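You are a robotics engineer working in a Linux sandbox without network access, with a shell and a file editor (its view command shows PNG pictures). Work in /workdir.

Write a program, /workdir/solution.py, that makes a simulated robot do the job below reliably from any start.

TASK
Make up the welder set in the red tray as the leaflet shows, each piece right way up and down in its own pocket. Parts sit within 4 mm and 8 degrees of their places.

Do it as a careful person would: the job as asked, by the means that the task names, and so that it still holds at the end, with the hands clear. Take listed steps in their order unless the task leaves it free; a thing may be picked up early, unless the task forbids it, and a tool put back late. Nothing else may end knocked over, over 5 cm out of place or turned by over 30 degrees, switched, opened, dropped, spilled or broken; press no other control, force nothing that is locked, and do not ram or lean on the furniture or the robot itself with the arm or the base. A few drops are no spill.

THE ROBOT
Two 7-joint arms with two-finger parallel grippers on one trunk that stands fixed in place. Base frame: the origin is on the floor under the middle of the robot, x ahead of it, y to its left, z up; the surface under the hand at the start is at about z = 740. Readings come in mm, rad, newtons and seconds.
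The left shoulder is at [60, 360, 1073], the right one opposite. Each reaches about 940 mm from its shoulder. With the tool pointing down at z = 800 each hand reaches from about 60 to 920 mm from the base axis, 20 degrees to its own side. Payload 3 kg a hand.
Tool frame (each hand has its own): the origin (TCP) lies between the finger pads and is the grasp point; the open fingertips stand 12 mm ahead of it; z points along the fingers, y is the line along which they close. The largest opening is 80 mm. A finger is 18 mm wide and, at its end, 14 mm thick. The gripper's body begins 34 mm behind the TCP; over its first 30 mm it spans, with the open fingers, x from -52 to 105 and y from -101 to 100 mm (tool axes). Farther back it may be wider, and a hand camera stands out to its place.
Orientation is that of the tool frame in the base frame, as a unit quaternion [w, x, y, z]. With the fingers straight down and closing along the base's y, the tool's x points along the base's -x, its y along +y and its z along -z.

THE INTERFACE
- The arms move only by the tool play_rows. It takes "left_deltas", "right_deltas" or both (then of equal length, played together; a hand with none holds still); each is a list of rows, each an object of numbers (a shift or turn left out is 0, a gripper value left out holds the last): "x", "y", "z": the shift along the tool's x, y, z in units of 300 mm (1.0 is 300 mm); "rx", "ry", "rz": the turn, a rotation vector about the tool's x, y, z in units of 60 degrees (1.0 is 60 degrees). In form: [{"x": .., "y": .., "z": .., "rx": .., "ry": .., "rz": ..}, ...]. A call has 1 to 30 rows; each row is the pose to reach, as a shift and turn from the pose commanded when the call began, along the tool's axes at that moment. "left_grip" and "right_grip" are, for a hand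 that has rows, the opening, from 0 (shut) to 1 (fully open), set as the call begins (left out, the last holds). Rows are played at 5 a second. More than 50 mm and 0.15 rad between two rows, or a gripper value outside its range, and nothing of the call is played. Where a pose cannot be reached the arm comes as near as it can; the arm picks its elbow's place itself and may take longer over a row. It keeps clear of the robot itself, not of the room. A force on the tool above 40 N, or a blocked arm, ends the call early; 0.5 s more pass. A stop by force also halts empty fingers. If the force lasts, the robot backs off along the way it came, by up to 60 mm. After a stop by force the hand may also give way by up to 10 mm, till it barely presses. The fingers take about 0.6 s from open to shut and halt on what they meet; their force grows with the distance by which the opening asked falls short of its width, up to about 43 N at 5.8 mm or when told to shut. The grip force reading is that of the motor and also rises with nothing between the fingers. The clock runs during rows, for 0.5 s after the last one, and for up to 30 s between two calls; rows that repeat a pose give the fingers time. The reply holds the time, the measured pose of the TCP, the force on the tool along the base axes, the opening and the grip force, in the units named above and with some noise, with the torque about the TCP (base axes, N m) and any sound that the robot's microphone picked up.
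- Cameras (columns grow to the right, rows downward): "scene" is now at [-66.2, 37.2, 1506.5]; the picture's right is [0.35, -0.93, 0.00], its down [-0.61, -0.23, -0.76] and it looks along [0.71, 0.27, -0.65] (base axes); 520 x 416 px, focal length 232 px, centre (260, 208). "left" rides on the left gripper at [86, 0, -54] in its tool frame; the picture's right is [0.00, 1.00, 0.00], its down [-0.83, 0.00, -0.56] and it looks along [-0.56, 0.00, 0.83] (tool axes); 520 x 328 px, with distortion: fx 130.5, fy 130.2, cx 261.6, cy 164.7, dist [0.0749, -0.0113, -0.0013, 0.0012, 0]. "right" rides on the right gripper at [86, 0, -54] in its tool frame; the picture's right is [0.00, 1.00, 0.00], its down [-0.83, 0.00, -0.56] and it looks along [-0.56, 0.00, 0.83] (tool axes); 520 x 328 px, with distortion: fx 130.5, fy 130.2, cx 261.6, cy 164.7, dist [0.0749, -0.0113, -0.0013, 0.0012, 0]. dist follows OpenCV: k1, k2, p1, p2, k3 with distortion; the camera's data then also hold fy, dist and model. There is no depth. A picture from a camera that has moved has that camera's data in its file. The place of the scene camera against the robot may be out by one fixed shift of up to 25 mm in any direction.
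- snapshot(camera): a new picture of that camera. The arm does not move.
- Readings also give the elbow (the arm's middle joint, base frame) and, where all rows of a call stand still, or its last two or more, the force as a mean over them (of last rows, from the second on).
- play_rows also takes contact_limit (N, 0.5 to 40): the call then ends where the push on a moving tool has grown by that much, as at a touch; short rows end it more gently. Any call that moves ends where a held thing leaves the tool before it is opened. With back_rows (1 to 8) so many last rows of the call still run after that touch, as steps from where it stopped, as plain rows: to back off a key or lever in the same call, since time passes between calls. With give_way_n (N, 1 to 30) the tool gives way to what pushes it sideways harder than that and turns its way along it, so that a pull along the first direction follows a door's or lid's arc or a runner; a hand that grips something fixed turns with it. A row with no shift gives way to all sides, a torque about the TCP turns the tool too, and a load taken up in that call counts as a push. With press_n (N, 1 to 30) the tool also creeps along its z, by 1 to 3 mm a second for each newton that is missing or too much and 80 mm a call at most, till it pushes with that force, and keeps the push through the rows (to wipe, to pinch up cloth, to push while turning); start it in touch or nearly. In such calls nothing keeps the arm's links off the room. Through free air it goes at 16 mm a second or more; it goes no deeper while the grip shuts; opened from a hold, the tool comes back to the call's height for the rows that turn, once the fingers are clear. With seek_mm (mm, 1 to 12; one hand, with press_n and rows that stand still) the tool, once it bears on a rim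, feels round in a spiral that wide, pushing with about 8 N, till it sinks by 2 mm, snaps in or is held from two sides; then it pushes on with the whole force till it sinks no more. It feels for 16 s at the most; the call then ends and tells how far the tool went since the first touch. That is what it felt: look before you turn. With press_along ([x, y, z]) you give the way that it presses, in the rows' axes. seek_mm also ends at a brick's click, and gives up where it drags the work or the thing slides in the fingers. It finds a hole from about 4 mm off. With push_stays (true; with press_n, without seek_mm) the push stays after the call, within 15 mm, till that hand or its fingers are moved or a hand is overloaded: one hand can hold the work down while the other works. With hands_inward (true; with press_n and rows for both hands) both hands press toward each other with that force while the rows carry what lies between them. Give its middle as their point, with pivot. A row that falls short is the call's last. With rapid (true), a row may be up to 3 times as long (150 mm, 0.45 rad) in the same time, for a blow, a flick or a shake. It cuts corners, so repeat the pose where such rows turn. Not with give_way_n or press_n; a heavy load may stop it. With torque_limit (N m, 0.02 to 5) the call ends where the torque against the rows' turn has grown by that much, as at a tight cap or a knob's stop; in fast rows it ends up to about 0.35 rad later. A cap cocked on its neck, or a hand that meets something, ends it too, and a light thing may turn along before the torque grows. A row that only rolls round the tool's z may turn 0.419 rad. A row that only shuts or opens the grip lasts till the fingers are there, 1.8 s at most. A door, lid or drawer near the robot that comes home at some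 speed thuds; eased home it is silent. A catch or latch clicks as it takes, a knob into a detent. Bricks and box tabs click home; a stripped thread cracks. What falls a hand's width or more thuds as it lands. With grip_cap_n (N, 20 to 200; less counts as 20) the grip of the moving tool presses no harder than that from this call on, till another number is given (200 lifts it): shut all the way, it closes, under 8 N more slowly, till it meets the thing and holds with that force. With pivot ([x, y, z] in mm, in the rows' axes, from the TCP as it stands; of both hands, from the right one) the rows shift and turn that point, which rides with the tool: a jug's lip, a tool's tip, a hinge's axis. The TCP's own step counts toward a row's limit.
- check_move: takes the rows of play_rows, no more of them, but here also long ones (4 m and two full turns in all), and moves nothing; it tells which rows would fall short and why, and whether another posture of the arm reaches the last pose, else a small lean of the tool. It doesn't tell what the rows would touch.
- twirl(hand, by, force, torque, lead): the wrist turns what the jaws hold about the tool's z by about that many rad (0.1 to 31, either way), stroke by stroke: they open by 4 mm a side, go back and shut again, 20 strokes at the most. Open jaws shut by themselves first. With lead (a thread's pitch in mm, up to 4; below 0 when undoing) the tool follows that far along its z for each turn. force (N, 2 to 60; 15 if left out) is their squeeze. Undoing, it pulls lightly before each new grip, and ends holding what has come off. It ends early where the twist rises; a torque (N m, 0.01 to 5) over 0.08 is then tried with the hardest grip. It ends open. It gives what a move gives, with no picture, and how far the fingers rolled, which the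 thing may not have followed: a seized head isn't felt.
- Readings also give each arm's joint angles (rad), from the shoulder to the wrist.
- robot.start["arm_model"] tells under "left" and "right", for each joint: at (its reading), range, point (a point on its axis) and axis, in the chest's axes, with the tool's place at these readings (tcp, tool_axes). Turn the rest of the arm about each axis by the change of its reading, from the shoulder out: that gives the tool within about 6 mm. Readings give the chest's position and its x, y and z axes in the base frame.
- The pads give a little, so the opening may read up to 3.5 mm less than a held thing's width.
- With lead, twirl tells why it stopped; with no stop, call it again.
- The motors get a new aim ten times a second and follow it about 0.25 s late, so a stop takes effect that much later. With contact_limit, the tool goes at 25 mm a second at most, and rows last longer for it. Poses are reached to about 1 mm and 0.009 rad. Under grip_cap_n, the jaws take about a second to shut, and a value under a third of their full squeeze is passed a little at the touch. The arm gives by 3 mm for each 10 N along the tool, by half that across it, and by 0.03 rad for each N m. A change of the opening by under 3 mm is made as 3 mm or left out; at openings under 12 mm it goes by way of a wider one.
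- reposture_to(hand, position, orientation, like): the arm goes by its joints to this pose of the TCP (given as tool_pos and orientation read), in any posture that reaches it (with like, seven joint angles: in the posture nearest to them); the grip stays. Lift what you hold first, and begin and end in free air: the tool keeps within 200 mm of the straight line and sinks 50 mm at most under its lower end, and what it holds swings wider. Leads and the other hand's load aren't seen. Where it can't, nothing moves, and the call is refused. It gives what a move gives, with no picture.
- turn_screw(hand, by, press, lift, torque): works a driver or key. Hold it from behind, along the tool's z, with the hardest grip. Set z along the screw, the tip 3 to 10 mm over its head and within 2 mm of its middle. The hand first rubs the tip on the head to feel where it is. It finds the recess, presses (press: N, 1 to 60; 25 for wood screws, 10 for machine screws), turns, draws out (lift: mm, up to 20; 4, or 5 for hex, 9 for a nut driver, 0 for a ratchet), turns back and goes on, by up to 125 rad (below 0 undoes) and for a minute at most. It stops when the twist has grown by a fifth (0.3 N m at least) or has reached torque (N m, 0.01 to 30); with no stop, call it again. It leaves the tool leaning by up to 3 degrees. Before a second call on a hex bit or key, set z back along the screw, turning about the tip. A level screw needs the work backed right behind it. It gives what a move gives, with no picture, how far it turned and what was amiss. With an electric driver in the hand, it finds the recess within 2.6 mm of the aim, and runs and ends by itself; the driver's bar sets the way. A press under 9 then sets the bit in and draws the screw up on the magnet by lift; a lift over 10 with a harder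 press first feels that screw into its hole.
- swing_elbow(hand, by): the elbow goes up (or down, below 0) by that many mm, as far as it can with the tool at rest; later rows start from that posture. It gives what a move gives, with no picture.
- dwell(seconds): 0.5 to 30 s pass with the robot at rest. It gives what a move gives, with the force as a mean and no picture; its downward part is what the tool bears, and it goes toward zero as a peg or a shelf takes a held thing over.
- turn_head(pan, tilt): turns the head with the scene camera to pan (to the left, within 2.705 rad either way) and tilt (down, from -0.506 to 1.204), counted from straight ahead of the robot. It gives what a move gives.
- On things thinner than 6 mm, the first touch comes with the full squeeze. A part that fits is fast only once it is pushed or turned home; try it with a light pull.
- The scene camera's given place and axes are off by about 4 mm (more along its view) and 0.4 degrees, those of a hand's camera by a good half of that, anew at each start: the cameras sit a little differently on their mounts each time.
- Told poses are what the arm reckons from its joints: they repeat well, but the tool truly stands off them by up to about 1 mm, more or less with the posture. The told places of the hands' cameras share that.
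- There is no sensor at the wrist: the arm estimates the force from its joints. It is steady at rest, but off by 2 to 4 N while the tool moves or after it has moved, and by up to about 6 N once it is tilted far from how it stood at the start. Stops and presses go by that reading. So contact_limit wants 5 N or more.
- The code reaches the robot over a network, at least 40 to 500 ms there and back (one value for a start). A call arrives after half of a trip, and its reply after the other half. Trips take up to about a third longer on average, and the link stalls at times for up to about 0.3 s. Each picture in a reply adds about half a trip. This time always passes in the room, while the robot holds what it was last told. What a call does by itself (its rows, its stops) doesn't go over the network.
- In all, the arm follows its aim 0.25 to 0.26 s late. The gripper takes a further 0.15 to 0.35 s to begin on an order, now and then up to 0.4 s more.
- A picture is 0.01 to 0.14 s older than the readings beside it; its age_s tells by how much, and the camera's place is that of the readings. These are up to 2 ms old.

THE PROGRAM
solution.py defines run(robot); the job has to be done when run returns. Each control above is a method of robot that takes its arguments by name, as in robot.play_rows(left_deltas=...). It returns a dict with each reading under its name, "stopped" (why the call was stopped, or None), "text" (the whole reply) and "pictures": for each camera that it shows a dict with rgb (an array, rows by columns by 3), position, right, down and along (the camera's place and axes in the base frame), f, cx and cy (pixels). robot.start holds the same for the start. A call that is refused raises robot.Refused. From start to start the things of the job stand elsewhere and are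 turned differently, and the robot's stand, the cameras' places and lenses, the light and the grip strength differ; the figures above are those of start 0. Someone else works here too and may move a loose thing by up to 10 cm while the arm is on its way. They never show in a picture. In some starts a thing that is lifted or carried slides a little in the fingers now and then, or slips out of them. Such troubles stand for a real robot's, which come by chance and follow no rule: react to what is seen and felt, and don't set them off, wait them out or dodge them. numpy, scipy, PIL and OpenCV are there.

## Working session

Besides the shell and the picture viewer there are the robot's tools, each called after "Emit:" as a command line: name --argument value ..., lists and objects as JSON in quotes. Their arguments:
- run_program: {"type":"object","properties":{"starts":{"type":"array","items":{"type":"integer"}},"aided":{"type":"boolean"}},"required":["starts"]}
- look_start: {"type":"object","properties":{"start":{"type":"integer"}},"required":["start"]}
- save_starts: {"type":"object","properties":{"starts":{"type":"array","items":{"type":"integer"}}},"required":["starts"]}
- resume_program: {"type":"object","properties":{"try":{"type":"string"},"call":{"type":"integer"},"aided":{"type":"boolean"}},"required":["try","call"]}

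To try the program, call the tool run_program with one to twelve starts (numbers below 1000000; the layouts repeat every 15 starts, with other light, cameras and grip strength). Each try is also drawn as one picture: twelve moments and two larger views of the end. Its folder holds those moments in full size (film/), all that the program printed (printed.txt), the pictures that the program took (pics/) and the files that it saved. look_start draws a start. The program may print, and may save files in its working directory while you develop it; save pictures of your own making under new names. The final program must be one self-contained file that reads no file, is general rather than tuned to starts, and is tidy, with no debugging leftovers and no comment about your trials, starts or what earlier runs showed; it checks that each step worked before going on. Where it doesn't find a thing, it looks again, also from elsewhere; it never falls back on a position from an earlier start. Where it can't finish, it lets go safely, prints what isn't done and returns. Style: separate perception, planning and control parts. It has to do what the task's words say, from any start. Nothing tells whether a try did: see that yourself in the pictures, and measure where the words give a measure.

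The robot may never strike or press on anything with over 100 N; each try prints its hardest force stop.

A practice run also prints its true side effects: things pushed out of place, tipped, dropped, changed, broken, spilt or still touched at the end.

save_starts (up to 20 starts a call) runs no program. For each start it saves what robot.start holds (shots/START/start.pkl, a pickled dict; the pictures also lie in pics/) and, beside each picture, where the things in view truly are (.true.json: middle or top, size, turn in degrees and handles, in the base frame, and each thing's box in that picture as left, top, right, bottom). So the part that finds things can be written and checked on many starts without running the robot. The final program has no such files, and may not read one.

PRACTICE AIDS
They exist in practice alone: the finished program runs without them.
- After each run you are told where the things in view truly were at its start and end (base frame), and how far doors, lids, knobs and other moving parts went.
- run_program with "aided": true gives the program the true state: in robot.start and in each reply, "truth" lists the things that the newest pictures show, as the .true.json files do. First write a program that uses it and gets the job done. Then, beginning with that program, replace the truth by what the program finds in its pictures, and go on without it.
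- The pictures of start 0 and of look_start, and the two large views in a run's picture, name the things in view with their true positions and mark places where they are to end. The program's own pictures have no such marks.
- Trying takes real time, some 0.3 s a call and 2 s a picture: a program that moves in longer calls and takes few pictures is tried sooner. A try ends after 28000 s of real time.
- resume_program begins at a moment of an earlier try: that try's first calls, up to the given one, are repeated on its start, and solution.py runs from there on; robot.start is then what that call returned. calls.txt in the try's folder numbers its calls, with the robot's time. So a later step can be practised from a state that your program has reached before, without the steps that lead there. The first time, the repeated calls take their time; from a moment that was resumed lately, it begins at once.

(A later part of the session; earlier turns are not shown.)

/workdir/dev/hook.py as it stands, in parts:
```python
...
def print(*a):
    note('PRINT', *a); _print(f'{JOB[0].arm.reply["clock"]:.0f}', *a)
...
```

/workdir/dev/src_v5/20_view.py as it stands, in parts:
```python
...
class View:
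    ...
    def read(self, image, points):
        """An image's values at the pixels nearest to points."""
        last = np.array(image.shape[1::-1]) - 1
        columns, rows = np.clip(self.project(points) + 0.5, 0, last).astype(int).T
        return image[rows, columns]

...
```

Emit:
run_program --starts '[100,101,102,103,104,105,106,107,108,109,110,111]' --aided false

```text
start 100: the program ran to its end; ended at 554 s after 299 calls; force stops 0; side effects: none; picture: runs/035_start100/film.png
truly, at the start (base frame, mm): moulded set tray middle [627.0, 347.0, 752.0], turned -93.0 degrees; twenty millimetre socket die middle [294.0, 96.0, 754.0], turned -34.0 degrees; twenty millimetre spigot die middle [495.0, 17.0, 755.0], turned 73.0 degrees; twenty-five millimetre socket die middle [410.0, 102.0, 755.0], turned 172.0 degrees; twenty-five millimetre spigot die middle [424.0, 209.0, 756.0], turned 74.0 degrees; thirty-two millimetre socket die middle [681.0, 115.0, 756.0], turned 16.0 degrees; thirty-two millimetre spigot die middle [537.0, 76.0, 757.0], turned 10.0 degrees; forty millimetre socket die middle [853.0, 19.0, 758.0], turned -142.0 degrees; forty millimetre spigot die middle [622.0, 5.0, 759.0], turned 123.0 degrees; tested pipe welder middle [606.0, 601.0, 768.0], turned 1.0 degrees; welder stand middle [799.0, 706.0, 759.0], turned -77.0 degrees; wax marker middle [495.0, 733.0, 748.0], turned -28.0 degrees; round tape measure middle [400.0, 614.0, 751.0], turned -8.0 degrees; ceramic spacer middle [500.0, -95.0, 752.0], turned -90.0 degrees; ceramic spacer middle [552.0, -95.0, 752.0], turned -90.0 degrees; short spacer middle [605.0, -80.0, 747.0], turned -90.0 degrees
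truly, at the end (base frame, mm): moulded set tray middle [627.0, 347.0, 752.0], turned -93.0 degrees; twenty millimetre socket die middle [607.0, 482.0, 766.0], turned -37.0 degrees; twenty millimetre spigot die middle [547.0, 486.0, 769.0], turned 71.0 degrees; twenty-five millimetre socket die middle [604.0, 429.0, 767.0], turned 170.0 degrees; twenty-five millimetre spigot die middle [544.0, 432.0, 770.0], turned 80.0 degrees; thirty-two millimetre socket die middle [601.0, 367.0, 768.0], turned 19.0 degrees; thirty-two millimetre spigot die middle [541.0, 370.0, 771.0], turned 3.0 degrees; forty millimetre socket die middle [597.0, 296.0, 770.0], turned -78.0 degrees; forty millimetre spigot die middle [538.0, 300.0, 773.0], turned 121.0 degrees; tested pipe welder middle [687.0, 343.0, 776.0], turned -93.0 degrees; welder stand middle [560.0, 239.0, 769.0], turned -93.0 degrees; wax marker middle [557.0, 202.0, 765.0], turned -93.0 degrees; round tape measure middle [661.0, 454.0, 765.0], turned -4.0 degrees; leaflet middle [875.0, 398.0, 873.0], turned -91.0 degrees; mounting flange middle [515.0, -655.0, 747.0], turned -90.0 degrees; heat shield middle [510.0, -225.0, 747.0], turned -90.0 degrees
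40 mm socket die: it has slid in the fingers.
The welder set is made up.

start 101: the program ran to its end; ended at 518 s after 290 calls; force stops 0; side effects: none; picture: runs/035_start101/film.png
truly, at the start (base frame, mm): moulded set tray middle [627.0, 346.0, 752.0], turned -93.0 degrees; twenty millimetre socket die middle [664.0, 116.0, 754.0], turned 104.0 degrees; twenty millimetre spigot die middle [351.0, 151.0, 755.0], turned -34.0 degrees; twenty-five millimetre socket die middle [520.0, 39.0, 755.0], turned 33.0 degrees; twenty-five millimetre spigot die middle [775.0, 108.0, 756.0], turned 153.0 degrees; thirty-two millimetre socket die middle [780.0, -11.0, 756.0], turned 134.0 degrees; thirty-two millimetre spigot die middle [448.0, 194.0, 757.0], turned -28.0 degrees; forty millimetre socket die middle [533.0, -43.0, 758.0], turned 5.0 degrees; forty millimetre spigot die middle [411.0, 105.0, 759.0], turned -95.0 degrees; tested pipe welder middle [598.0, 619.0, 768.0], turned -179.0 degrees; welder stand middle [520.0, 829.0, 759.0], turned 17.0 degrees; wax marker middle [781.0, 809.0, 748.0], turned 4.0 degrees; round tape measure middle [398.0, 445.0, 751.0], turned -149.0 degrees; ceramic spacer middle [500.0, -95.0, 752.0], turned -90.0 degrees; ceramic spacer middle [552.0, -95.0, 752.0], turned -90.0 degrees; short spacer middle [605.0, -80.0, 747.0], turned -90.0 degrees
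truly, at the end (base frame, mm): moulded set tray middle [627.0, 346.0, 752.0], turned -93.0 degrees; twenty millimetre socket die middle [608.0, 482.0, 766.0], turned 106.0 degrees; twenty millimetre spigot die middle [548.0, 485.0, 769.0], turned -27.0 degrees; twenty-five millimetre socket die middle [604.0, 427.0, 767.0], turned 34.0 degrees; twenty-five millimetre spigot die middle [544.0, 431.0, 770.0], turned 156.0 degrees; thirty-two millimetre socket die middle [601.0, 366.0, 768.0], turned 173.0 degrees; thirty-two millimetre spigot die middle [541.0, 370.0, 771.0], turned -35.0 degrees; forty millimetre socket die middle [596.0, 295.0, 770.0], turned 0.0 degrees; forty millimetre spigot die middle [536.0, 300.0, 773.0], turned -98.0 degrees; tested pipe welder middle [686.0, 342.0, 776.0], turned -93.0 degrees; welder stand middle [559.0, 238.0, 769.0], turned 87.0 degrees; wax marker middle [556.0, 200.0, 765.0], turned 86.0 degrees; round tape measure middle [662.0, 452.0, 765.0], turned -155.0 degrees; leaflet middle [879.0, 359.0, 873.0], turned -90.0 degrees; mounting flange middle [515.0, -655.0, 747.0], turned -90.0 degrees; heat shield middle [510.0, -225.0, 747.0], turned -90.0 degrees
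The welder set is made up.

start 102: the program ran to its end; ended at 529 s after 293 calls; force stops 0; side effects: none; picture: runs/035_start102/film.png
truly, at the start (base frame, mm): moulded set tray middle [620.0, 366.0, 752.0], turned -93.0 degrees; twenty millimetre socket die middle [806.0, 70.0, 754.0], turned -109.0 degrees; twenty millimetre spigot die middle [423.0, 186.0, 755.0], turned 167.0 degrees; twenty-five millimetre socket die middle [452.0, 16.0, 755.0], turned -80.0 degrees; twenty-five millimetre spigot die middle [694.0, 2.0, 756.0], turned 69.0 degrees; thirty-two millimetre socket die middle [316.0, 279.0, 756.0], turned -125.0 degrees; thirty-two millimetre spigot die middle [481.0, 156.0, 757.0], turned 11.0 degrees; forty millimetre socket die middle [702.0, 113.0, 758.0], turned 46.0 degrees; forty millimetre spigot die middle [597.0, 104.0, 759.0], turned 41.0 degrees; tested pipe welder middle [599.0, 640.0, 768.0], turned 1.0 degrees; welder stand middle [672.0, 866.0, 759.0], turned -93.0 degrees; wax marker middle [774.0, 798.0, 748.0], turned -147.0 degrees; round tape measure middle [607.0, 788.0, 751.0], turned 32.0 degrees; ceramic spacer middle [500.0, -95.0, 752.0], turned -90.0 degrees; ceramic spacer middle [552.0, -95.0, 752.0], turned -90.0 degrees; short spacer middle [605.0, -80.0, 747.0], turned -90.0 degrees
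truly, at the end (base frame, mm): moulded set tray middle [620.0, 366.0, 752.0], turned -93.0 degrees; twenty millimetre socket die middle [601.0, 502.0, 766.0], turned -84.0 degrees; twenty millimetre spigot die middle [541.0, 506.0, 769.0], turned 172.0 degrees; twenty-five millimetre socket die middle [598.0, 449.0, 767.0], turned -85.0 degrees; twenty-five millimetre spigot die middle [538.0, 451.0, 770.0], turned 72.0 degrees; thirty-two millimetre socket die middle [595.0, 387.0, 768.0], turned -153.0 degrees; thirty-two millimetre spigot die middle [535.0, 390.0, 771.0], turned 6.0 degrees; forty millimetre socket die middle [591.0, 316.0, 770.0], turned 54.0 degrees; forty millimetre spigot die middle [531.0, 320.0, 773.0], turned 46.0 degrees; tested pipe welder middle [678.0, 364.0, 776.0], turned -93.0 degrees; welder stand middle [552.0, 258.0, 769.0], turned -94.0 degrees; wax marker middle [551.0, 222.0, 765.0], turned -93.0 degrees; round tape measure middle [655.0, 473.0, 765.0], turned 34.0 degrees; leaflet middle [874.0, 380.0, 873.0], turned -91.0 degrees; mounting flange middle [515.0, -655.0, 747.0], turned -90.0 degrees; heat shield middle [510.0, -225.0, 747.0], turned -90.0 degrees
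The welder set is made up.

start 103: the program ran to its end; ended at 1080 s after 534 calls; force stops 1, the hardest at 40 N; side effects: none; picture: runs/035_start103/film.png
truly, at the start (base frame, mm): moulded set tray middle [555.0, 380.0, 752.0], turned -86.0 degrees; twenty millimetre socket die middle [719.0, -38.0, 754.0], turned -110.0 degrees; twenty millimetre spigot die middle [329.0, 269.0, 755.0], turned 1.0 degrees; twenty-five millimetre socket die middle [678.0, 150.0, 755.0], turned -149.0 degrees; twenty-five millimetre spigot die middle [599.0, -27.0, 756.0], turned -67.0 degrees; thirty-two millimetre socket die middle [653.0, 46.0, 756.0], turned 163.0 degrees; thirty-two millimetre spigot die middle [448.0, 63.0, 757.0], turned -127.0 degrees; forty millimetre socket die middle [443.0, -24.0, 758.0], turned -87.0 degrees; forty millimetre spigot die middle [527.0, 93.0, 759.0], turned 41.0 degrees; tested pipe welder middle [620.0, 630.0, 768.0], turned 0.0 degrees; welder stand middle [534.0, 798.0, 759.0], turned 163.0 degrees; wax marker middle [666.0, 767.0, 748.0], turned 36.0 degrees; round tape measure middle [401.0, 647.0, 751.0], turned 126.0 degrees; ceramic spacer middle [500.0, -95.0, 752.0], turned -90.0 degrees; ceramic spacer middle [552.0, -95.0, 752.0], turned -90.0 degrees; short spacer middle [605.0, -80.0, 747.0], turned -90.0 degrees
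truly, at the end (base frame, mm): moulded set tray middle [555.0, 380.0, 752.0], turned -85.0 degrees; twenty millimetre socket die middle [517.0, 511.0, 766.0], turned -103.0 degrees; twenty millimetre spigot die middle [458.0, 507.0, 769.0], turned 7.0 degrees; twenty-five millimetre socket die middle [523.0, 457.0, 767.0], turned -149.0 degrees; twenty-five millimetre spigot die middle [462.0, 453.0, 770.0], turned -52.0 degrees; thirty-two millimetre socket die middle [528.0, 395.0, 768.0], turned 166.0 degrees; thirty-two millimetre spigot die middle [467.0, 390.0, 771.0], turned -123.0 degrees; forty millimetre socket die middle [533.0, 326.0, 770.0], turned -91.0 degrees; forty millimetre spigot die middle [473.0, 322.0, 773.0], turned 35.0 degrees; tested pipe welder middle [616.0, 384.0, 776.0], turned -85.0 degrees; welder stand middle [503.0, 263.0, 769.0], turned 95.0 degrees; wax marker middle [506.0, 227.0, 765.0], turned 94.0 degrees; round tape measure middle [575.0, 490.0, 765.0], turned 141.0 degrees; leaflet middle [879.0, 343.0, 873.0], turned -90.0 degrees; mounting flange middle [515.0, -655.0, 747.0], turned -90.0 degrees; heat shield middle [510.0, -225.0, 747.0], turned -90.0 degrees
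32 mm spigot die: it slipped out of the fingers.
tape measure: it has slid in the fingers.
tape measure: it has slid in the fingers.
welder stand: it slipped out of the fingers.
welder stand: it slipped out of the fingers.
welder stand: it slipped out of the fingers.
welder stand: the arm was stopped in row 4 (left hand): the held thing left the tool; the commanded pose is now the measured one.
pipe welder: it is not quite where it was.
pipe welder: it has slid in the fingers.
The welder set is made up.

start 104: the program ran to its end; ended at 507 s after 296 calls; force stops 0; side effects: none; picture: runs/035_start104/film.png
truly, at the start (base frame, mm): moulded set tray middle [577.0, 388.0, 752.0], turned -91.0 degrees; twenty millimetre socket die middle [660.0, 89.0, 754.0], turned 72.0 degrees; twenty millimetre spigot die middle [710.0, 9.0, 755.0], turned 107.0 degrees; twenty-five millimetre socket die middle [585.0, 135.0, 755.0], turned -76.0 degrees; twenty-five millimetre spigot die middle [516.0, 187.0, 756.0], turned 74.0 degrees; thirty-two millimetre socket die middle [809.0, 56.0, 756.0], turned 10.0 degrees; thirty-two millimetre spigot die middle [631.0, 25.0, 757.0], turned 76.0 degrees; forty millimetre socket die middle [328.0, 331.0, 758.0], turned 49.0 degrees; forty millimetre spigot die middle [734.0, 96.0, 759.0], turned -87.0 degrees; tested pipe welder middle [731.0, 684.0, 768.0], turned 177.0 degrees; welder stand middle [827.0, 785.0, 759.0], turned -89.0 degrees; wax marker middle [563.0, 785.0, 748.0], turned 75.0 degrees; round tape measure middle [397.0, 709.0, 751.0], turned 142.0 degrees; ceramic spacer middle [500.0, -95.0, 752.0], turned -90.0 degrees; ceramic spacer middle [552.0, -95.0, 752.0], turned -90.0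 degrees; short spacer middle [605.0, -80.0, 747.0], turned -90.0 degrees
truly, at the end (base frame, mm): moulded set tray middle [577.0, 389.0, 752.0], turned -90.0 degrees; twenty millimetre socket die middle [551.0, 523.0, 766.0], turned 65.0 degrees; twenty millimetre spigot die middle [490.0, 524.0, 769.0], turned 106.0 degrees; twenty-five millimetre socket die middle [550.0, 469.0, 767.0], turned -82.0 degrees; twenty-five millimetre spigot die middle [490.0, 469.0, 770.0], turned 71.0 degrees; thirty-two millimetre socket die middle [550.0, 407.0, 768.0], turned 32.0 degrees; thirty-two millimetre spigot die middle [491.0, 407.0, 771.0], turned 78.0 degrees; forty millimetre socket die middle [549.0, 336.0, 770.0], turned 15.0 degrees; forty millimetre spigot die middle [490.0, 337.0, 773.0], turned -85.0 degrees; tested pipe welder middle [636.0, 388.0, 776.0], turned -90.0 degrees; welder stand middle [515.0, 277.0, 769.0], turned -90.0 degrees; wax marker middle [515.0, 239.0, 765.0], turned 90.0 degrees; round tape measure middle [606.0, 497.0, 765.0], turned 135.0 degrees; leaflet middle [849.0, 372.0, 873.0], turned -84.0 degrees; mounting flange middle [515.0, -655.0, 747.0], turned -90.0 degrees; heat shield middle [510.0, -225.0, 747.0], turned -90.0 degrees
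The welder set is made up.

start 105: the program ran to its end; ended at 610 s after 323 calls; force stops 0; side effects: none; picture: runs/035_start105/film.png
truly, at the start (base frame, mm): moulded set tray middle [610.0, 371.0, 752.0], turned -89.0 degrees; twenty millimetre socket die middle [726.0, -5.0, 754.0], turned 95.0 degrees; twenty millimetre spigot die middle [435.0, 377.0, 755.0], turned -40.0 degrees; twenty-five millimetre socket die middle [528.0, 54.0, 755.0], turned -78.0 degrees; twenty-five millimetre spigot die middle [817.0, 91.0, 756.0], turned 130.0 degrees; thirty-two millimetre socket die middle [666.0, 155.0, 756.0], turned -28.0 degrees; thirty-two millimetre spigot die middle [433.0, 227.0, 757.0], turned -45.0 degrees; forty millimetre socket die middle [447.0, 108.0, 758.0], turned -118.0 degrees; forty millimetre spigot die middle [499.0, -17.0, 759.0], turned 162.0 degrees; tested pipe welder middle [743.0, 669.0, 768.0], turned -1.0 degrees; welder stand middle [456.0, 745.0, 759.0], turned -58.0 degrees; wax marker middle [785.0, 796.0, 748.0], turned -86.0 degrees; round tape measure middle [350.0, 475.0, 751.0], turned -47.0 degrees; ceramic spacer middle [500.0, -95.0, 752.0], turned -90.0 degrees; ceramic spacer middle [552.0, -95.0, 752.0], turned -90.0 degrees; short spacer middle [605.0, -80.0, 747.0], turned -90.0 degrees
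truly, at the end (base frame, mm): moulded set tray middle [610.0, 371.0, 752.0], turned -89.0 degrees; twenty millimetre socket die middle [581.0, 505.0, 766.0], turned 90.0 degrees; twenty millimetre spigot die middle [521.0, 503.0, 769.0], turned -45.0 degrees; twenty-five millimetre socket die middle [582.0, 450.0, 767.0], turned -80.0 degrees; twenty-five millimetre spigot die middle [521.0, 449.0, 770.0], turned 124.0 degrees; thirty-two millimetre socket die middle [582.0, 388.0, 768.0], turned -24.0 degrees; thirty-two millimetre spigot die middle [523.0, 388.0, 771.0], turned -51.0 degrees; forty millimetre socket die middle [584.0, 318.0, 770.0], turned -115.0 degrees; forty millimetre spigot die middle [523.0, 317.0, 773.0], turned 167.0 degrees; tested pipe welder middle [669.0, 371.0, 776.0], turned -89.0 degrees; welder stand middle [550.0, 258.0, 769.0], turned -89.0 degrees; wax marker middle [551.0, 221.0, 765.0], turned -89.0 degrees; round tape measure middle [636.0, 479.0, 765.0], turned -47.0 degrees; leaflet middle [859.0, 373.0, 873.0], turned -88.0 degrees; mounting flange middle [515.0, -655.0, 747.0], turned -90.0 degrees; heat shield middle [510.0, -225.0, 747.0], turned -90.0 degrees
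25 mm socket die: it slipped out of the fingers.
welder stand: the fingers did not shut on it.
welder stand: it slipped out of the fingers.
welder stand: it has slid in the fingers.
The welder set is made up.

start 106: the program ran to its end; ended at 528 s after 284 calls; force stops 0; side effects: none; picture: runs/035_start106/film.png
truly, at the start (base frame, mm): moulded set tray middle [627.0, 384.0, 752.0], turned -88.0 degrees; twenty millimetre socket die middle [385.0, 115.0, 754.0], turned -64.0 degrees; twenty millimetre spigot die middle [682.0, 157.0, 755.0], turned 177.0 degrees; twenty-five millimetre socket die middle [414.0, 505.0, 755.0], turned -95.0 degrees; twenty-five millimetre spigot die middle [753.0, 109.0, 756.0], turned -71.0 degrees; thirty-two millimetre socket die middle [425.0, 326.0, 756.0], turned -114.0 degrees; thirty-two millimetre spigot die middle [594.0, 94.0, 757.0], turned 169.0 degrees; forty millimetre socket die middle [380.0, 241.0, 758.0], turned -68.0 degrees; forty millimetre spigot die middle [879.0, 110.0, 759.0], turned -114.0 degrees; tested pipe welder middle [615.0, 663.0, 768.0], turned 1.0 degrees; welder stand middle [627.0, 820.0, 759.0], turned -165.0 degrees; wax marker middle [454.0, 884.0, 748.0], turned 71.0 degrees; round tape measure middle [315.0, 543.0, 751.0], turned -56.0 degrees; ceramic spacer middle [500.0, -45.0, 752.0], turned -90.0 degrees; ceramic spacer middle [552.0, -45.0, 752.0], turned -90.0 degrees; short spacer middle [605.0, -30.0, 747.0], turned -90.0 degrees
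truly, at the end (base frame, mm): moulded set tray middle [627.0, 384.0, 752.0], turned -88.0 degrees; twenty millimetre socket die middle [595.0, 518.0, 766.0], turned -62.0 degrees; twenty millimetre spigot die middle [535.0, 516.0, 769.0], turned -176.0 degrees; twenty-five millimetre socket die middle [597.0, 463.0, 767.0], turned -93.0 degrees; twenty-five millimetre spigot die middle [537.0, 462.0, 770.0], turned -76.0 degrees; thirty-two millimetre socket die middle [600.0, 402.0, 768.0], turned -113.0 degrees; thirty-two millimetre spigot die middle [539.0, 399.0, 771.0], turned 177.0 degrees; forty millimetre socket die middle [601.0, 332.0, 770.0], turned -65.0 degrees; forty millimetre spigot die middle [542.0, 328.0, 773.0], turned 25.0 degrees; tested pipe welder middle [687.0, 386.0, 776.0], turned -88.0 degrees; welder stand middle [570.0, 270.0, 769.0], turned -88.0 degrees; wax marker middle [572.0, 234.0, 765.0], turned 92.0 degrees; round tape measure middle [652.0, 494.0, 765.0], turned -55.0 degrees; leaflet middle [878.0, 426.0, 873.0], turned -89.0 degrees; mounting flange middle [515.0, -605.0, 747.0], turned -90.0 degrees
20 mm spigot die: something has been moved.
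The welder set is made up.

start 107: the program ran to its end; ended at 557 s after 315 calls; force stops 1, the hardest at 40 N; side effects: none; picture: runs/035_start107/film.png
truly, at the start (base frame, mm): moulded set tray middle [485.0, 498.0, 752.0], turned -167.0 degrees; twenty millimetre socket die middle [471.0, 162.0, 754.0], turned 108.0 degrees; twenty millimetre spigot die middle [520.0, 276.0, 755.0], turned -7.0 degrees; twenty-five millimetre socket die middle [377.0, 85.0, 755.0], turned 15.0 degrees; twenty-five millimetre spigot die middle [672.0, 106.0, 756.0], turned 18.0 degrees; thirty-two millimetre socket die middle [369.0, 177.0, 756.0], turned -74.0 degrees; thirty-two millimetre spigot die middle [596.0, 255.0, 757.0], turned -119.0 degrees; forty millimetre socket die middle [692.0, 188.0, 758.0], turned -30.0 degrees; forty millimetre spigot die middle [562.0, 120.0, 759.0], turned -86.0 degrees; tested pipe welder middle [564.0, 778.0, 768.0], turned -11.0 degrees; welder stand middle [551.0, 963.0, 759.0], turned -42.0 degrees; wax marker middle [674.0, 928.0, 748.0], turned -3.0 degrees; round tape measure middle [303.0, 781.0, 751.0], turned 58.0 degrees; ceramic spacer middle [500.0, 5.0, 752.0], turned -90.0 degrees; ceramic spacer middle [552.0, 5.0, 752.0], turned -90.0 degrees; heat shield middle [510.0, -125.0, 747.0], turned -90.0 degrees
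truly, at the end (base frame, mm): moulded set tray middle [484.0, 499.0, 752.0], turned -167.0 degrees; twenty millimetre socket die middle [609.0, 555.0, 766.0], turned 105.0 degrees; twenty millimetre spigot die middle [595.0, 613.0, 769.0], turned -10.0 degrees; twenty-five millimetre socket die middle [556.0, 544.0, 767.0], turned 22.0 degrees; twenty-five millimetre spigot die middle [543.0, 602.0, 770.0], turned 18.0 degrees; thirty-two millimetre socket die middle [496.0, 529.0, 768.0], turned -74.0 degrees; thirty-two millimetre spigot die middle [482.0, 588.0, 771.0], turned -118.0 degrees; forty millimetre socket die middle [428.0, 514.0, 770.0], turned -36.0 degrees; forty millimetre spigot die middle [413.0, 572.0, 773.0], turned -86.0 degrees; tested pipe welder middle [497.0, 442.0, 776.0], turned -167.0 degrees; welder stand middle [361.0, 535.0, 769.0], turned -167.0 degrees; wax marker middle [325.0, 527.0, 765.0], turned 13.0 degrees; round tape measure middle [596.0, 495.0, 765.0], turned 52.0 degrees; leaflet middle [834.0, 503.0, 873.0], turned -90.0 degrees; mounting flange middle [515.0, -555.0, 747.0], turned -90.0 degrees
20 mm socket die: something has been moved.
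welder stand: it has slid in the fingers.
The welder set is made up.

start 108: the program ran to its end; ended at 486 s after 267 calls; force stops 0; side effects: none; picture: runs/035_start108/film.png
truly, at the start (base frame, mm): moulded set tray middle [616.0, 384.0, 752.0], turned -84.0 degrees; twenty millimetre socket die middle [624.0, 127.0, 754.0], turned 46.0 degrees; twenty millimetre spigot die middle [770.0, 7.0, 755.0], turned 81.0 degrees; twenty-five millimetre socket die middle [435.0, 144.0, 755.0], turned 53.0 degrees; twenty-five millimetre spigot die middle [687.0, 117.0, 756.0], turned -83.0 degrees; thirty-two millimetre socket die middle [679.0, 41.0, 756.0], turned -166.0 degrees; thirty-two millimetre spigot die middle [347.0, 116.0, 757.0], turned 76.0 degrees; forty millimetre socket die middle [517.0, 94.0, 758.0], turned -157.0 degrees; forty millimetre spigot die middle [541.0, -17.0, 759.0], turned 48.0 degrees; tested pipe welder middle [620.0, 630.0, 768.0], turned 0.0 degrees; welder stand middle [570.0, 756.0, 759.0], turned -18.0 degrees; wax marker middle [657.0, 858.0, 748.0], turned -76.0 degrees; round tape measure middle [403.0, 485.0, 751.0], turned 62.0 degrees; ceramic spacer middle [500.0, -95.0, 752.0], turned -90.0 degrees; ceramic spacer middle [552.0, -95.0, 752.0], turned -90.0 degrees; short spacer middle [605.0, -80.0, 747.0], turned -90.0 degrees
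truly, at the end (base frame, mm): moulded set tray middle [616.0, 384.0, 752.0], turned -84.0 degrees; twenty millimetre socket die middle [576.0, 515.0, 766.0], turned 49.0 degrees; twenty millimetre spigot die middle [515.0, 508.0, 769.0], turned 136.0 degrees; twenty-five millimetre socket die middle [581.0, 461.0, 767.0], turned 46.0 degrees; twenty-five millimetre spigot die middle [521.0, 455.0, 770.0], turned -89.0 degrees; thirty-two millimetre socket die middle [587.0, 399.0, 768.0], turned -159.0 degrees; thirty-two millimetre spigot die middle [527.0, 392.0, 771.0], turned 70.0 degrees; forty millimetre socket die middle [594.0, 329.0, 770.0], turned -162.0 degrees; forty millimetre spigot die middle [534.0, 324.0, 773.0], turned 54.0 degrees; tested pipe welder middle [675.0, 390.0, 776.0], turned -84.0 degrees; welder stand middle [567.0, 267.0, 769.0], turned -84.0 degrees; wax marker middle [570.0, 230.0, 765.0], turned -84.0 degrees; round tape measure middle [632.0, 495.0, 765.0], turned 66.0 degrees; leaflet middle [877.0, 377.0, 873.0], turned -91.0 degrees; mounting flange middle [515.0, -655.0, 747.0], turned -90.0 degrees; heat shield middle [510.0, -225.0, 747.0], turned -90.0 degrees
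The welder set is made up.

start 109: the program ran to its end; ended at 553 s after 280 calls; force stops 0; side effects: none; picture: runs/035_start109/film.png
truly, at the start (base frame, mm): moulded set tray middle [604.0, 358.0, 752.0], turned -100.0 degrees; twenty millimetre socket die middle [806.0, 93.0, 754.0], turned 45.0 degrees; twenty millimetre spigot die middle [402.0, 217.0, 755.0], turned 157.0 degrees; twenty-five millimetre socket die middle [402.0, 61.0, 755.0], turned -16.0 degrees; twenty-five millimetre spigot die middle [744.0, 56.0, 756.0], turned 166.0 degrees; thirty-two millimetre socket die middle [590.0, 92.0, 756.0], turned 147.0 degrees; thirty-two millimetre spigot die middle [585.0, -3.0, 757.0], turned -139.0 degrees; forty millimetre socket die middle [305.0, 344.0, 758.0], turned 45.0 degrees; forty millimetre spigot die middle [496.0, 52.0, 759.0], turned -121.0 degrees; tested pipe welder middle [543.0, 628.0, 768.0], turned 2.0 degrees; welder stand middle [645.0, 780.0, 759.0], turned -69.0 degrees; wax marker middle [680.0, 856.0, 748.0], turned 96.0 degrees; round tape measure middle [488.0, 841.0, 751.0], turned 87.0 degrees; ceramic spacer middle [500.0, -95.0, 752.0], turned -90.0 degrees; ceramic spacer middle [552.0, -95.0, 752.0], turned -90.0 degrees; short spacer middle [605.0, -80.0, 747.0], turned -90.0 degrees
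truly, at the end (base frame, mm): moulded set tray middle [604.0, 359.0, 752.0], turned -100.0 degrees; twenty millimetre socket die middle [600.0, 496.0, 766.0], turned 78.0 degrees; twenty millimetre spigot die middle [541.0, 506.0, 769.0], turned 165.0 degrees; twenty-five millimetre socket die middle [591.0, 443.0, 767.0], turned -14.0 degrees; twenty-five millimetre spigot die middle [533.0, 453.0, 770.0], turned 162.0 degrees; thirty-two millimetre socket die middle [581.0, 381.0, 768.0], turned 140.0 degrees; thirty-two millimetre spigot die middle [522.0, 391.0, 771.0], turned -144.0 degrees; forty millimetre socket die middle [568.0, 312.0, 770.0], turned 80.0 degrees; forty millimetre spigot die middle [509.0, 322.0, 773.0], turned -126.0 degrees; tested pipe welder middle [662.0, 348.0, 776.0], turned -100.0 degrees; welder stand middle [524.0, 259.0, 769.0], turned -100.0 degrees; wax marker middle [518.0, 222.0, 765.0], turned 80.0 degrees; round tape measure middle [650.0, 461.0, 765.0], turned 94.0 degrees; leaflet middle [870.0, 385.0, 873.0], turned -90.0 degrees; mounting flange middle [515.0, -655.0, 747.0], turned -90.0 degrees; heat shield middle [510.0, -225.0, 747.0], turned -90.0 degrees
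20 mm spigot die: something has been moved.
The welder set is made up.

start 110: the program ran to its end; ended at 592 s after 290 calls; force stops 0; side effects: none; picture: runs/035_start110/film.png
truly, at the start (base frame, mm): moulded set tray middle [619.0, 361.0, 752.0], turned -84.0 degrees; twenty millimetre socket die middle [584.0, 94.0, 754.0], turned 68.0 degrees; twenty millimetre spigot die middle [415.0, 227.0, 755.0], turned 131.0 degrees; twenty-five millimetre socket die middle [355.0, 313.0, 755.0], turned 121.0 degrees; twenty-five millimetre spigot die middle [833.0, 76.0, 756.0], turned 101.0 degrees; thirty-two millimetre socket die middle [600.0, 27.0, 756.0], turned 105.0 degrees; thirty-two millimetre spigot die middle [452.0, 71.0, 757.0], turned 113.0 degrees; forty millimetre socket die middle [694.0, 141.0, 758.0], turned 0.0 degrees; forty millimetre spigot die middle [710.0, 67.0, 759.0], turned -20.0 degrees; tested pipe welder middle [609.0, 631.0, 768.0], turned 7.0 degrees; welder stand middle [576.0, 778.0, 759.0], turned -28.0 degrees; round tape measure middle [382.0, 577.0, 751.0], turned 118.0 degrees; ceramic spacer middle [552.0, -95.0, 752.0], turned -90.0 degrees; short spacer middle [605.0, -80.0, 747.0], turned -90.0 degrees; ceramic spacer middle [500.0, -95.0, 752.0], turned -90.0 degrees; short spacer middle [657.0, -80.0, 747.0], turned -90.0 degrees
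truly, at the end (base frame, mm): moulded set tray middle [618.0, 360.0, 752.0], turned -83.0 degrees; twenty millimetre socket die middle [576.0, 489.0, 766.0], turned 75.0 degrees; twenty millimetre spigot die middle [516.0, 483.0, 769.0], turned 120.0 degrees; twenty-five millimetre socket die middle [582.0, 436.0, 767.0], turned 113.0 degrees; twenty-five millimetre spigot die middle [522.0, 430.0, 770.0], turned 143.0 degrees; thirty-two millimetre socket die middle [589.0, 374.0, 768.0], turned 100.0 degrees; thirty-two millimetre spigot die middle [531.0, 368.0, 771.0], turned 117.0 degrees; forty millimetre socket die middle [598.0, 305.0, 770.0], turned -5.0 degrees; forty millimetre spigot die middle [537.0, 299.0, 773.0], turned -24.0 degrees; tested pipe welder middle [678.0, 367.0, 776.0], turned -83.0 degrees; welder stand middle [570.0, 241.0, 769.0], turned -83.0 degrees; wax marker middle [575.0, 205.0, 765.0], turned 97.0 degrees; round tape measure middle [634.0, 471.0, 765.0], turned 123.0 degrees; leaflet middle [874.0, 370.0, 873.0], turned -90.0 degrees; mounting flange middle [515.0, -655.0, 747.0], turned -90.0 degrees; heat shield middle [510.0, -225.0, 747.0], turned -90.0 degrees
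20 mm spigot die: something has been moved.
The welder set is made up.

start 111: the program ran to its end; ended at 793 s after 421 calls; force stops 0; side effects: none; picture: runs/035_start111/film.png
truly, at the start (base frame, mm): moulded set tray middle [486.0, 375.0, 752.0], turned 161.0 degrees; twenty millimetre socket die middle [401.0, 129.0, 754.0], turned 33.0 degrees; twenty millimetre spigot die middle [659.0, -19.0, 755.0], turned 123.0 degrees; twenty-five millimetre socket die middle [369.0, 44.0, 755.0], turned 45.0 degrees; twenty-five millimetre spigot die middle [769.0, 96.0, 756.0], turned 147.0 degrees; thirty-two millimetre socket die middle [756.0, -36.0, 756.0], turned -26.0 degrees; thirty-two millimetre spigot die middle [515.0, 146.0, 757.0], turned -49.0 degrees; forty millimetre socket die middle [531.0, 69.0, 758.0], turned -151.0 degrees; forty millimetre spigot die middle [701.0, 97.0, 759.0], turned -171.0 degrees; tested pipe welder middle [548.0, 665.0, 768.0], turned 1.0 degrees; welder stand middle [811.0, 759.0, 759.0], turned -152.0 degrees; wax marker middle [696.0, 791.0, 748.0], turned 0.0 degrees; round tape measure middle [567.0, 796.0, 751.0], turned 96.0 degrees; ceramic spacer middle [552.0, -95.0, 752.0], turned -90.0 degrees; short spacer middle [605.0, -80.0, 747.0], turned -90.0 degrees; ceramic spacer middle [500.0, -95.0, 752.0], turned -90.0 degrees
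truly, at the end (base frame, mm): moulded set tray middle [486.0, 375.0, 752.0], turned 161.0 degrees; twenty millimetre socket die middle [620.0, 356.0, 766.0], turned 37.0 degrees; twenty millimetre spigot die middle [640.0, 414.0, 769.0], turned 118.0 degrees; twenty-five millimetre socket die middle [570.0, 375.0, 767.0], turned 39.0 degrees; twenty-five millimetre spigot die middle [590.0, 431.0, 770.0], turned 143.0 degrees; thirty-two millimetre socket die middle [511.0, 395.0, 768.0], turned 2.0 degrees; thirty-two millimetre spigot die middle [531.0, 451.0, 771.0], turned -51.0 degrees; forty millimetre socket die middle [445.0, 417.0, 770.0], turned -155.0 degrees; forty millimetre spigot die middle [465.0, 474.0, 773.0], turned -178.0 degrees; tested pipe welder middle [465.0, 319.0, 776.0], turned 161.0 degrees; welder stand middle [400.0, 470.0, 769.0], turned 161.0 degrees; wax marker middle [365.0, 484.0, 765.0], turned -19.0 degrees; round tape measure middle [577.0, 313.0, 765.0], turned 96.0 degrees; leaflet middle [844.0, 360.0, 873.0], turned -90.0 degrees; mounting flange middle [515.0, -655.0, 747.0], turned -90.0 degrees; heat shield middle [510.0, -225.0, 747.0], turned -90.0 degrees
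40 mm socket die: it has slid in the fingers.
welder stand: the arm fell short.
welder stand: the arm fell short.
welder stand: the arm fell short.
welder stand: the arm fell short.
welder stand: the arm fell short.
welder stand: the arm fell short.
welder stand: the arm fell short.
welder stand: the arm fell short.
welder stand: the arm fell short.
welder stand: the arm fell short.
welder stand: the arm fell short.
welder stand: the arm fell short.
welder stand: the arm fell short.
welder stand: the arm fell short.
welder stand: the arm fell short.
welder stand: the arm fell short.
pipe welder: it has slid in the fingers.
welder stand: the fingers did not shut on it.
welder stand: it slipped out of the fingers.
The welder set is made up.
```

```bash
cd /workdir; cp solution.py dev/solution_v5_plain.py
ls runs/035_start111 runs/035_start111/pics | head -20; head -5 runs/035_start111/calls.txt; wc -l runs/035_start111/calls.txt; cat dev/plain.py
```

```text
runs/035_start111:
calls.txt
film
film.png
pics
printed.txt
solution.py

runs/035_start111/pics:
000_left.json
000_left.png
000_right.json
000_right.png
000_scene.json
000_scene.png
005_left.json
005_left.png
008_left.json
008_left.png
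010_left.json
1 5.6 s play_rows
2 6.6 s play_rows
3 9.8 s play_rows
4 9.8 s snapshot
5 13.5 s play_rows
421 runs/035_start111/calls.txt
"""views of a plain (hookless) run, calibrated on its first ten pictures"""
from lib import *
import json
def plain(run):
    cam=Camera(MOUNT); V=[]
    for f in sorted(glob.glob(f'/workdir/runs/{run}/pics/*_left.png'))[1:]:
        p=json.load(open(f[:-3]+'json')); p['rgb']=cv2.imread(f)[...,::-1]; V.append(mkview(p,cam))
    cam.table_colour=table_colour(V[:7]); w=World()
    w.tray=calibrate(cam,V[:7],find_tray(V[:7],TABLE_Z,0.2)); w.tray=calibrate(cam,V[:10],w.tray)
    return V,w
```

```bash
cd /workdir; awk '{printf "%s:%s:%s ", $1,$2,substr($4,1,4)} END{print ""}' runs/035_start111/calls.txt | tr ' ' '\n' | sed -n 225,345p | tr '\n' ' '; echo; python3 - <<'E'
import json,glob,numpy as np
for f in sorted(glob.glob('/workdir/runs/035_start111/pics/*_left.json')):
    n=int(f.split('/')[-1][:3])
    if 235<n<421:
        p=json.load(open(f)); print(n,np.round(p['position']),np.round(p['along'],2),end=' | ')
E
```

```text
225:394.6:snap 226:403.7:play 227:407.7:play 228:408.7:swin 229:409.7:play 230:410.6:swin 231:415.5:play 232:416.9:swin 233:419.3:play 234:420.2:swin 235:421.4:play 236:422.3:swin 237:426.5:play 238:427.4:swin 239:428.4:play 240:429.3:swin 241:433.4:play 242:434.4:swin 243:435.3:play 244:436.2:swin 245:440.4:play 246:441.4:swin 247:442.4:play 248:443.3:swin 249:447.5:play 250:448.4:swin 251:449.6:play 252:450.4:swin 253:454.2:play 254:455.1:swin 255:456.1:play 256:457.0:swin 257:460.8:play 258:461.7:swin 259:462.8:play 260:463.6:swin 261:467.4:play 262:468.3:swin 263:469.3:play 264:470.2:swin 265:474.4:play 266:475.3:swin 267:476.5:play 268:477.4:swin 269:481.7:play 270:482.6:swin 271:483.8:play 272:484.7:swin 273:488.6:play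 274:489.4:swin 275:490.6:play 276:491.6:swin 277:492.8:play 278:493.6:swin 279:497.5:play 280:498.4:swin 281:499.4:play 282:500.3:swin 283:504.3:play 284:505.2:swin 285:506.2:play 286:507.1:swin 287:510.9:play 288:511.8:swin 289:512.8:play 290:513.7:swin 291:517.7:play 292:518.6:swin 293:519.7:play 294:520.6:swin 295:521.8:play 296:522.7:swin 297:527.7:play 298:531.9:play 299:533.7:swin 300:534.7:play 301:535.7:swin 302:535.7:snap 303:536.9:play 304:539.4:play 305:541.1:play 306:541.2:snap 307:543.4:play 308:544.7:swin 309:550.9:play 310:557.3:play 311:557.4:snap 312:559.9:play 313:560.0:snap 314:561.6:play 315:562.8:play 316:562.9:snap 317:564.6:play 318:564.7:snap 319:566.0:play 320:568.4:play 321:569.4:play 322:570.5:play 323:570.6:snap 324:572.6:play 325:575.8:play 326:575.9:snap 327:582.1:play 328:582.1:snap 329:588.4:play 330:589.7:swin 331:591.2:play 332:591.2:snap 333:605.0:play 334:606.0:play 335:607.0:play 336:607.8:play 337:607.9:snap 338:609.0:play 339:611.3:play 340:613.1:play 341:614.7:play 342:616.8:play 343:623.2:play 344:624.8:play 345:624.9:snap 
237 [695. 876. 813.] [ 0.   -0.56 -0.83] | 240 [391. 563. 884.] [-0.18 -0.53 -0.83] | 242 [392. 563. 844.] [-0.18 -0.53 -0.83] | 247 [393. 565. 832.] [-0.18 -0.53 -0.83] | 255 [432. 535. 906.] [-0.44 -0.34 -0.83] | 257 [289. 523. 906.] [ 0.5  -0.26 -0.83] | 259 [360. 398. 905.] [ 0.03  0.56 -0.83] | 342 [514. 567. 882.] [-0.    0.56 -0.83] | 346 [515. 567. 835.] [-0.01  0.56 -0.83] | 352 [528. 401. 904.] [-0.18 -0.53 -0.83] | 354 [528. 400. 867.] [-0.18 -0.53 -0.83] | 357 [530. 405. 879.] [-0.2  -0.58 -0.79] | 359 [529. 405. 863.] [-0.2  -0.58 -0.79] | 364 [529. 405. 885.] [-0.2  -0.58 -0.79] | 367 [566. 401. 924.] [-0.53 -0.17 -0.83] | 369 [428. 440. 924.] [ 0.38 -0.42 -0.83] | 374 [452. 297. 925.] [ 0.22  0.52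 -0.83] | 379 [732. 761. 822.] [ 0.82 -0.26 -0.5 ] | 388 [772. 583. 925.] [ 0.02  0.56 -0.83] | 391 [697. 707. 924.] [ 0.5  -0.25 -0.83] | 394 [841. 722. 949.] [-0.44 -0.35 -0.83] | 398 [761. 819. 870.] [ 0.21 -0.46 -0.86] | 402 [761. 819. 826.] [ 0.21 -0.46 -0.86] | 408 [809. 794. 924.] [-0.4  -0.39 -0.83] | 410 [668. 767. 924.] [ 0.53 -0.21 -0.82] | 412 [753. 650. 925.] [-0.03  0.56 -0.83] | 419 [767. 818. 867.] [ 0.18 -0.51 -0.84] | 
```

View /workdir/runs/035_start111/film.png

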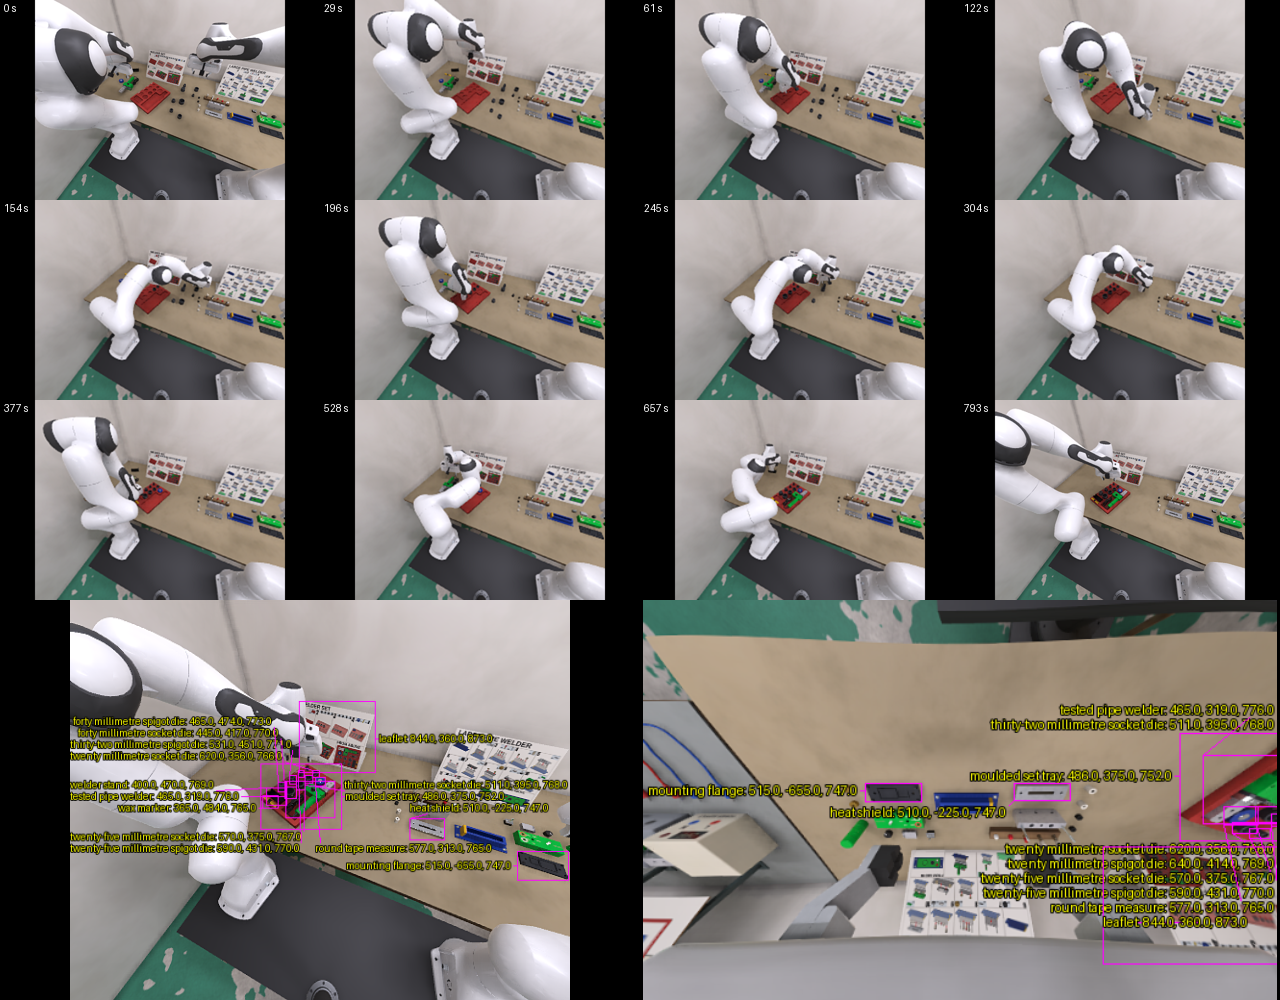

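```bash
cd /workdir; cat > solution.py <<'E'
def run(robot):
    print(robot.start["text"][:1500])
    for side in ("left",):
        m = robot.start.get("arm_model")
        if m: print([(round(j["at"],2), j["range"]) for j in (m[side]["joints"] if "joints" in m[side] else [])], list(m[side]))
    raise SystemError("probe")
E
```

```text
(no output)
```

Emit:
resume_program --try "035_start111" --call 227

```text
start 111: the program crashed; ended at 408 s after 0 calls; force stops 0; side effects: none; picture: runs/036_start111/film.png
truly, at the start (base frame, mm): moulded set tray middle [486.0, 375.0, 752.0], turned 161.0 degrees; twenty millimetre socket die middle [401.0, 129.0, 754.0], turned 33.0 degrees; twenty millimetre spigot die middle [659.0, -19.0, 755.0], turned 123.0 degrees; twenty-five millimetre socket die middle [369.0, 44.0, 755.0], turned 45.0 degrees; twenty-five millimetre spigot die middle [769.0, 96.0, 756.0], turned 147.0 degrees; thirty-two millimetre socket die middle [756.0, -36.0, 756.0], turned -26.0 degrees; thirty-two millimetre spigot die middle [515.0, 146.0, 757.0], turned -49.0 degrees; forty millimetre socket die middle [531.0, 69.0, 758.0], turned -151.0 degrees; forty millimetre spigot die middle [701.0, 97.0, 759.0], turned -171.0 degrees; tested pipe welder middle [548.0, 665.0, 768.0], turned 1.0 degrees; welder stand middle [811.0, 759.0, 759.0], turned -152.0 degrees; wax marker middle [696.0, 791.0, 748.0], turned 0.0 degrees; round tape measure middle [567.0, 796.0, 751.0], turned 96.0 degrees; ceramic spacer middle [552.0, -95.0, 752.0], turned -90.0 degrees; short spacer middle [605.0, -80.0, 747.0], turned -90.0 degrees; ceramic spacer middle [500.0, -95.0, 752.0], turned -90.0 degrees
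truly, at the end (base frame, mm): moulded set tray middle [486.0, 375.0, 752.0], turned 161.0 degrees; twenty millimetre socket die middle [620.0, 356.0, 766.0], turned 37.0 degrees; twenty millimetre spigot die middle [640.0, 414.0, 769.0], turned 118.0 degrees; twenty-five millimetre socket die middle [570.0, 375.0, 767.0], turned 39.0 degrees; twenty-five millimetre spigot die middle [590.0, 431.0, 770.0], turned 142.0 degrees; thirty-two millimetre socket die middle [511.0, 395.0, 768.0], turned 2.0 degrees; thirty-two millimetre spigot die middle [531.0, 451.0, 771.0], turned -51.0 degrees; forty millimetre socket die middle [445.0, 417.0, 770.0], turned -155.0 degrees; forty millimetre spigot die middle [465.0, 474.0, 773.0], turned -178.0 degrees; tested pipe welder middle [548.0, 665.0, 768.0], turned 1.0 degrees; welder stand middle [811.0, 759.0, 759.0], turned -152.0 degrees; wax marker middle [365.0, 484.0, 765.0], turned -19.0 degrees; round tape measure middle [577.0, 313.0, 765.0], turned 96.0 degrees; leaflet middle [844.0, 360.0, 873.0], turned -90.0 degrees; mounting flange middle [515.0, -655.0, 747.0], turned -90.0 degrees; heat shield middle [510.0, -225.0, 747.0], turned -90.0 degrees
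clock: 407.7
left_tool_pos: [763.1, 725.7, 834.7]
left_orientation: [-0.138, 0.596, 0.772, 0.172]
left_contact_force: [0.0, -0.3, -0.2]
left_moment: [0.07, 0.0, -0.05]
left_opening: 80.1
left_finger_force: 0.1
left_joint angles: [-2.861, -1.723, 1.552, 1.112, 1.396, 1.204, -2.082]
left_elbow: [382.9, 353.0, 1026.9]
left hand out of reach, approached as far as the arm can: row 17 (row 17: joint 1, 2 at its end (1 is at the shoulder); short by 12.0 mm and 0.07 rad)
right_tool_pos: [349.7, -449.7, 1100.3]
right_orientation: [0.0, 0.001, 1.0, 0.0]
right_contact_force: [-0.2, 0.6, -0.5]
right_moment: [-0.03, -0.13, 0.09]
right_opening: 80.1
right_finger_force: 0.0
right_joint angles: [0.119, -0.876, -0.349, 2.7, -0.276, 1.297, -0.035]
right_elbow: [-129.0, -411.0, 1335.0]
left joints allow a turn about the tool's z of: [1.571, -4.014]
chest position: [-0.0, 0.2, 1073.0]
chest axes: [[1.0, -0.0002, -0.0001], [0.0002, 1.0, -0.0001], [0.0001, 0.0001, 1.0]]
head pan, tilt: [0.394, 0.895]
[] ['at', 'range', 'point', 'axis', 'slides', 'tcp', 'tool_axes']
Traceback (most recent call last):
  File "solution.py", line 6, in run
    raise SystemError("probe")
SystemError: probe
```

```bash
cd /workdir; python3 - <<'E'
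import glob,re,pickle,numpy as np
np.set_printoptions(precision=2,suppress=True,linewidth=200)
m=pickle.load(open(glob.glob('/workdir/shots/*/start.pkl')[0],'rb'))['arm_model']['left']; print(np.array(m['range']).T)
for f in sorted(glob.glob('/workdir/runs/03[01]_start*/trace.txt')+glob.glob('/workdir/runs/02[23]_start*/trace.txt')):
    J=np.array([np.array(x.split(),float) for x in re.findall(r" J \[([^\]]*)\]",open(f).read())])
    if len(J): print(f.split('/')[-2],J.min(0),J.max(0))
E
```

```text
[[-2.86 -1.73 -2.86  0.1  -2.86 -0.58 -3.65]
 [ 2.86  1.73  2.86  3.04  2.86  3.12  2.08]]
030_start75 [-1.  -0.6 -0.8  1.  -1.2 -0.2 -3.4] [0.7 1.2 0.9 3.  0.7 1.4 1.1]
030_start76 [-0.9 -0.5 -0.9  0.8 -2.   0.1 -3.3] [0.6 1.4 0.7 3.  0.7 1.5 1.2]
030_start77 [-2.6 -0.5 -0.2  0.9 -1.1  0.  -3.3] [0.2 1.3 2.3 3.  1.1 1.4 1.3]
030_start78 [-1.1 -0.6 -0.4  0.9 -0.8  0.1 -3.5] [0.4 1.2 1.  2.8 0.5 1.4 1.1]
030_start79 [-1.  -0.6 -0.3  1.  -0.9  0.2 -3.4] [0.3 1.2 0.8 3.  0.4 1.4 1.2]
030_start80 [-1.  -0.5 -0.6  0.9 -1.   0.1 -3.4] [0.6 1.3 1.  2.9 0.6 1.4 1.3]
030_start81 [-2.9 -0.9 -0.2  0.6 -1.5  0.1 -3.3] [0.4 1.5 2.6 3.  1.2 1.4 1.4]
030_start82 [-1.7 -0.7 -0.2  0.7 -1.3  0.1 -3.4] [0.7 1.4 1.6 2.9 0.7 1.4 1.3]
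030_start83 [-1.7 -0.6 -0.4  0.8 -1.2  0.  -3.3] [0.3 1.4 0.7 3.  0.5 1.4 1.2]
030_start84 [-1.3 -0.5 -0.4  1.  -1.3  0.1 -3.3] [0.4 1.3 1.  3.  0.4 1.4 1.2]
030_start85 [-0.5 -0.9 -0.8  0.9 -0.9  0.  -3.2] [1.1 1.3 0.4 2.9 0.6 1.5 1. ]
030_start86 [-1.3 -0.7 -0.7  0.8 -1.2  0.  -3.3] [0.8 1.4 1.  2.9 0.5 1.4 1.3]
031_start15 [-1.2 -0.5 -1.5  0.9 -1.   0.  -3.3] [1.6 1.3 0.8 3.  1.4 1.4 1.8]
031_start18 [-1.1 -0.6 -0.6  1.  -1.5  0.1 -3.4] [0.6 1.3 1.3 2.8 0.9 1.9 1.3]
031_start28 [-1.2 -0.6 -0.7  1.  -1.2  0.  -3.3] [0.9 1.2 1.2 3.  0.7 1.5 1.6]
031_start87 [-1.  -0.6 -1.2  0.9 -1.3 -0.2 -3.4] [2.  1.3 0.9 3.  2.5 1.7 1.2]
031_start89 [-1.8 -0.5 -1.1  0.9 -1.2  0.  -3.3] [1.4 1.4 1.  3.  1.4 1.8 1.2]
031_start91 [-2.3 -0.8 -1.5  0.9 -1.1 -0.  -3.6] [1.1 1.3 1.2 3.  1.2 1.4 1.3]
```

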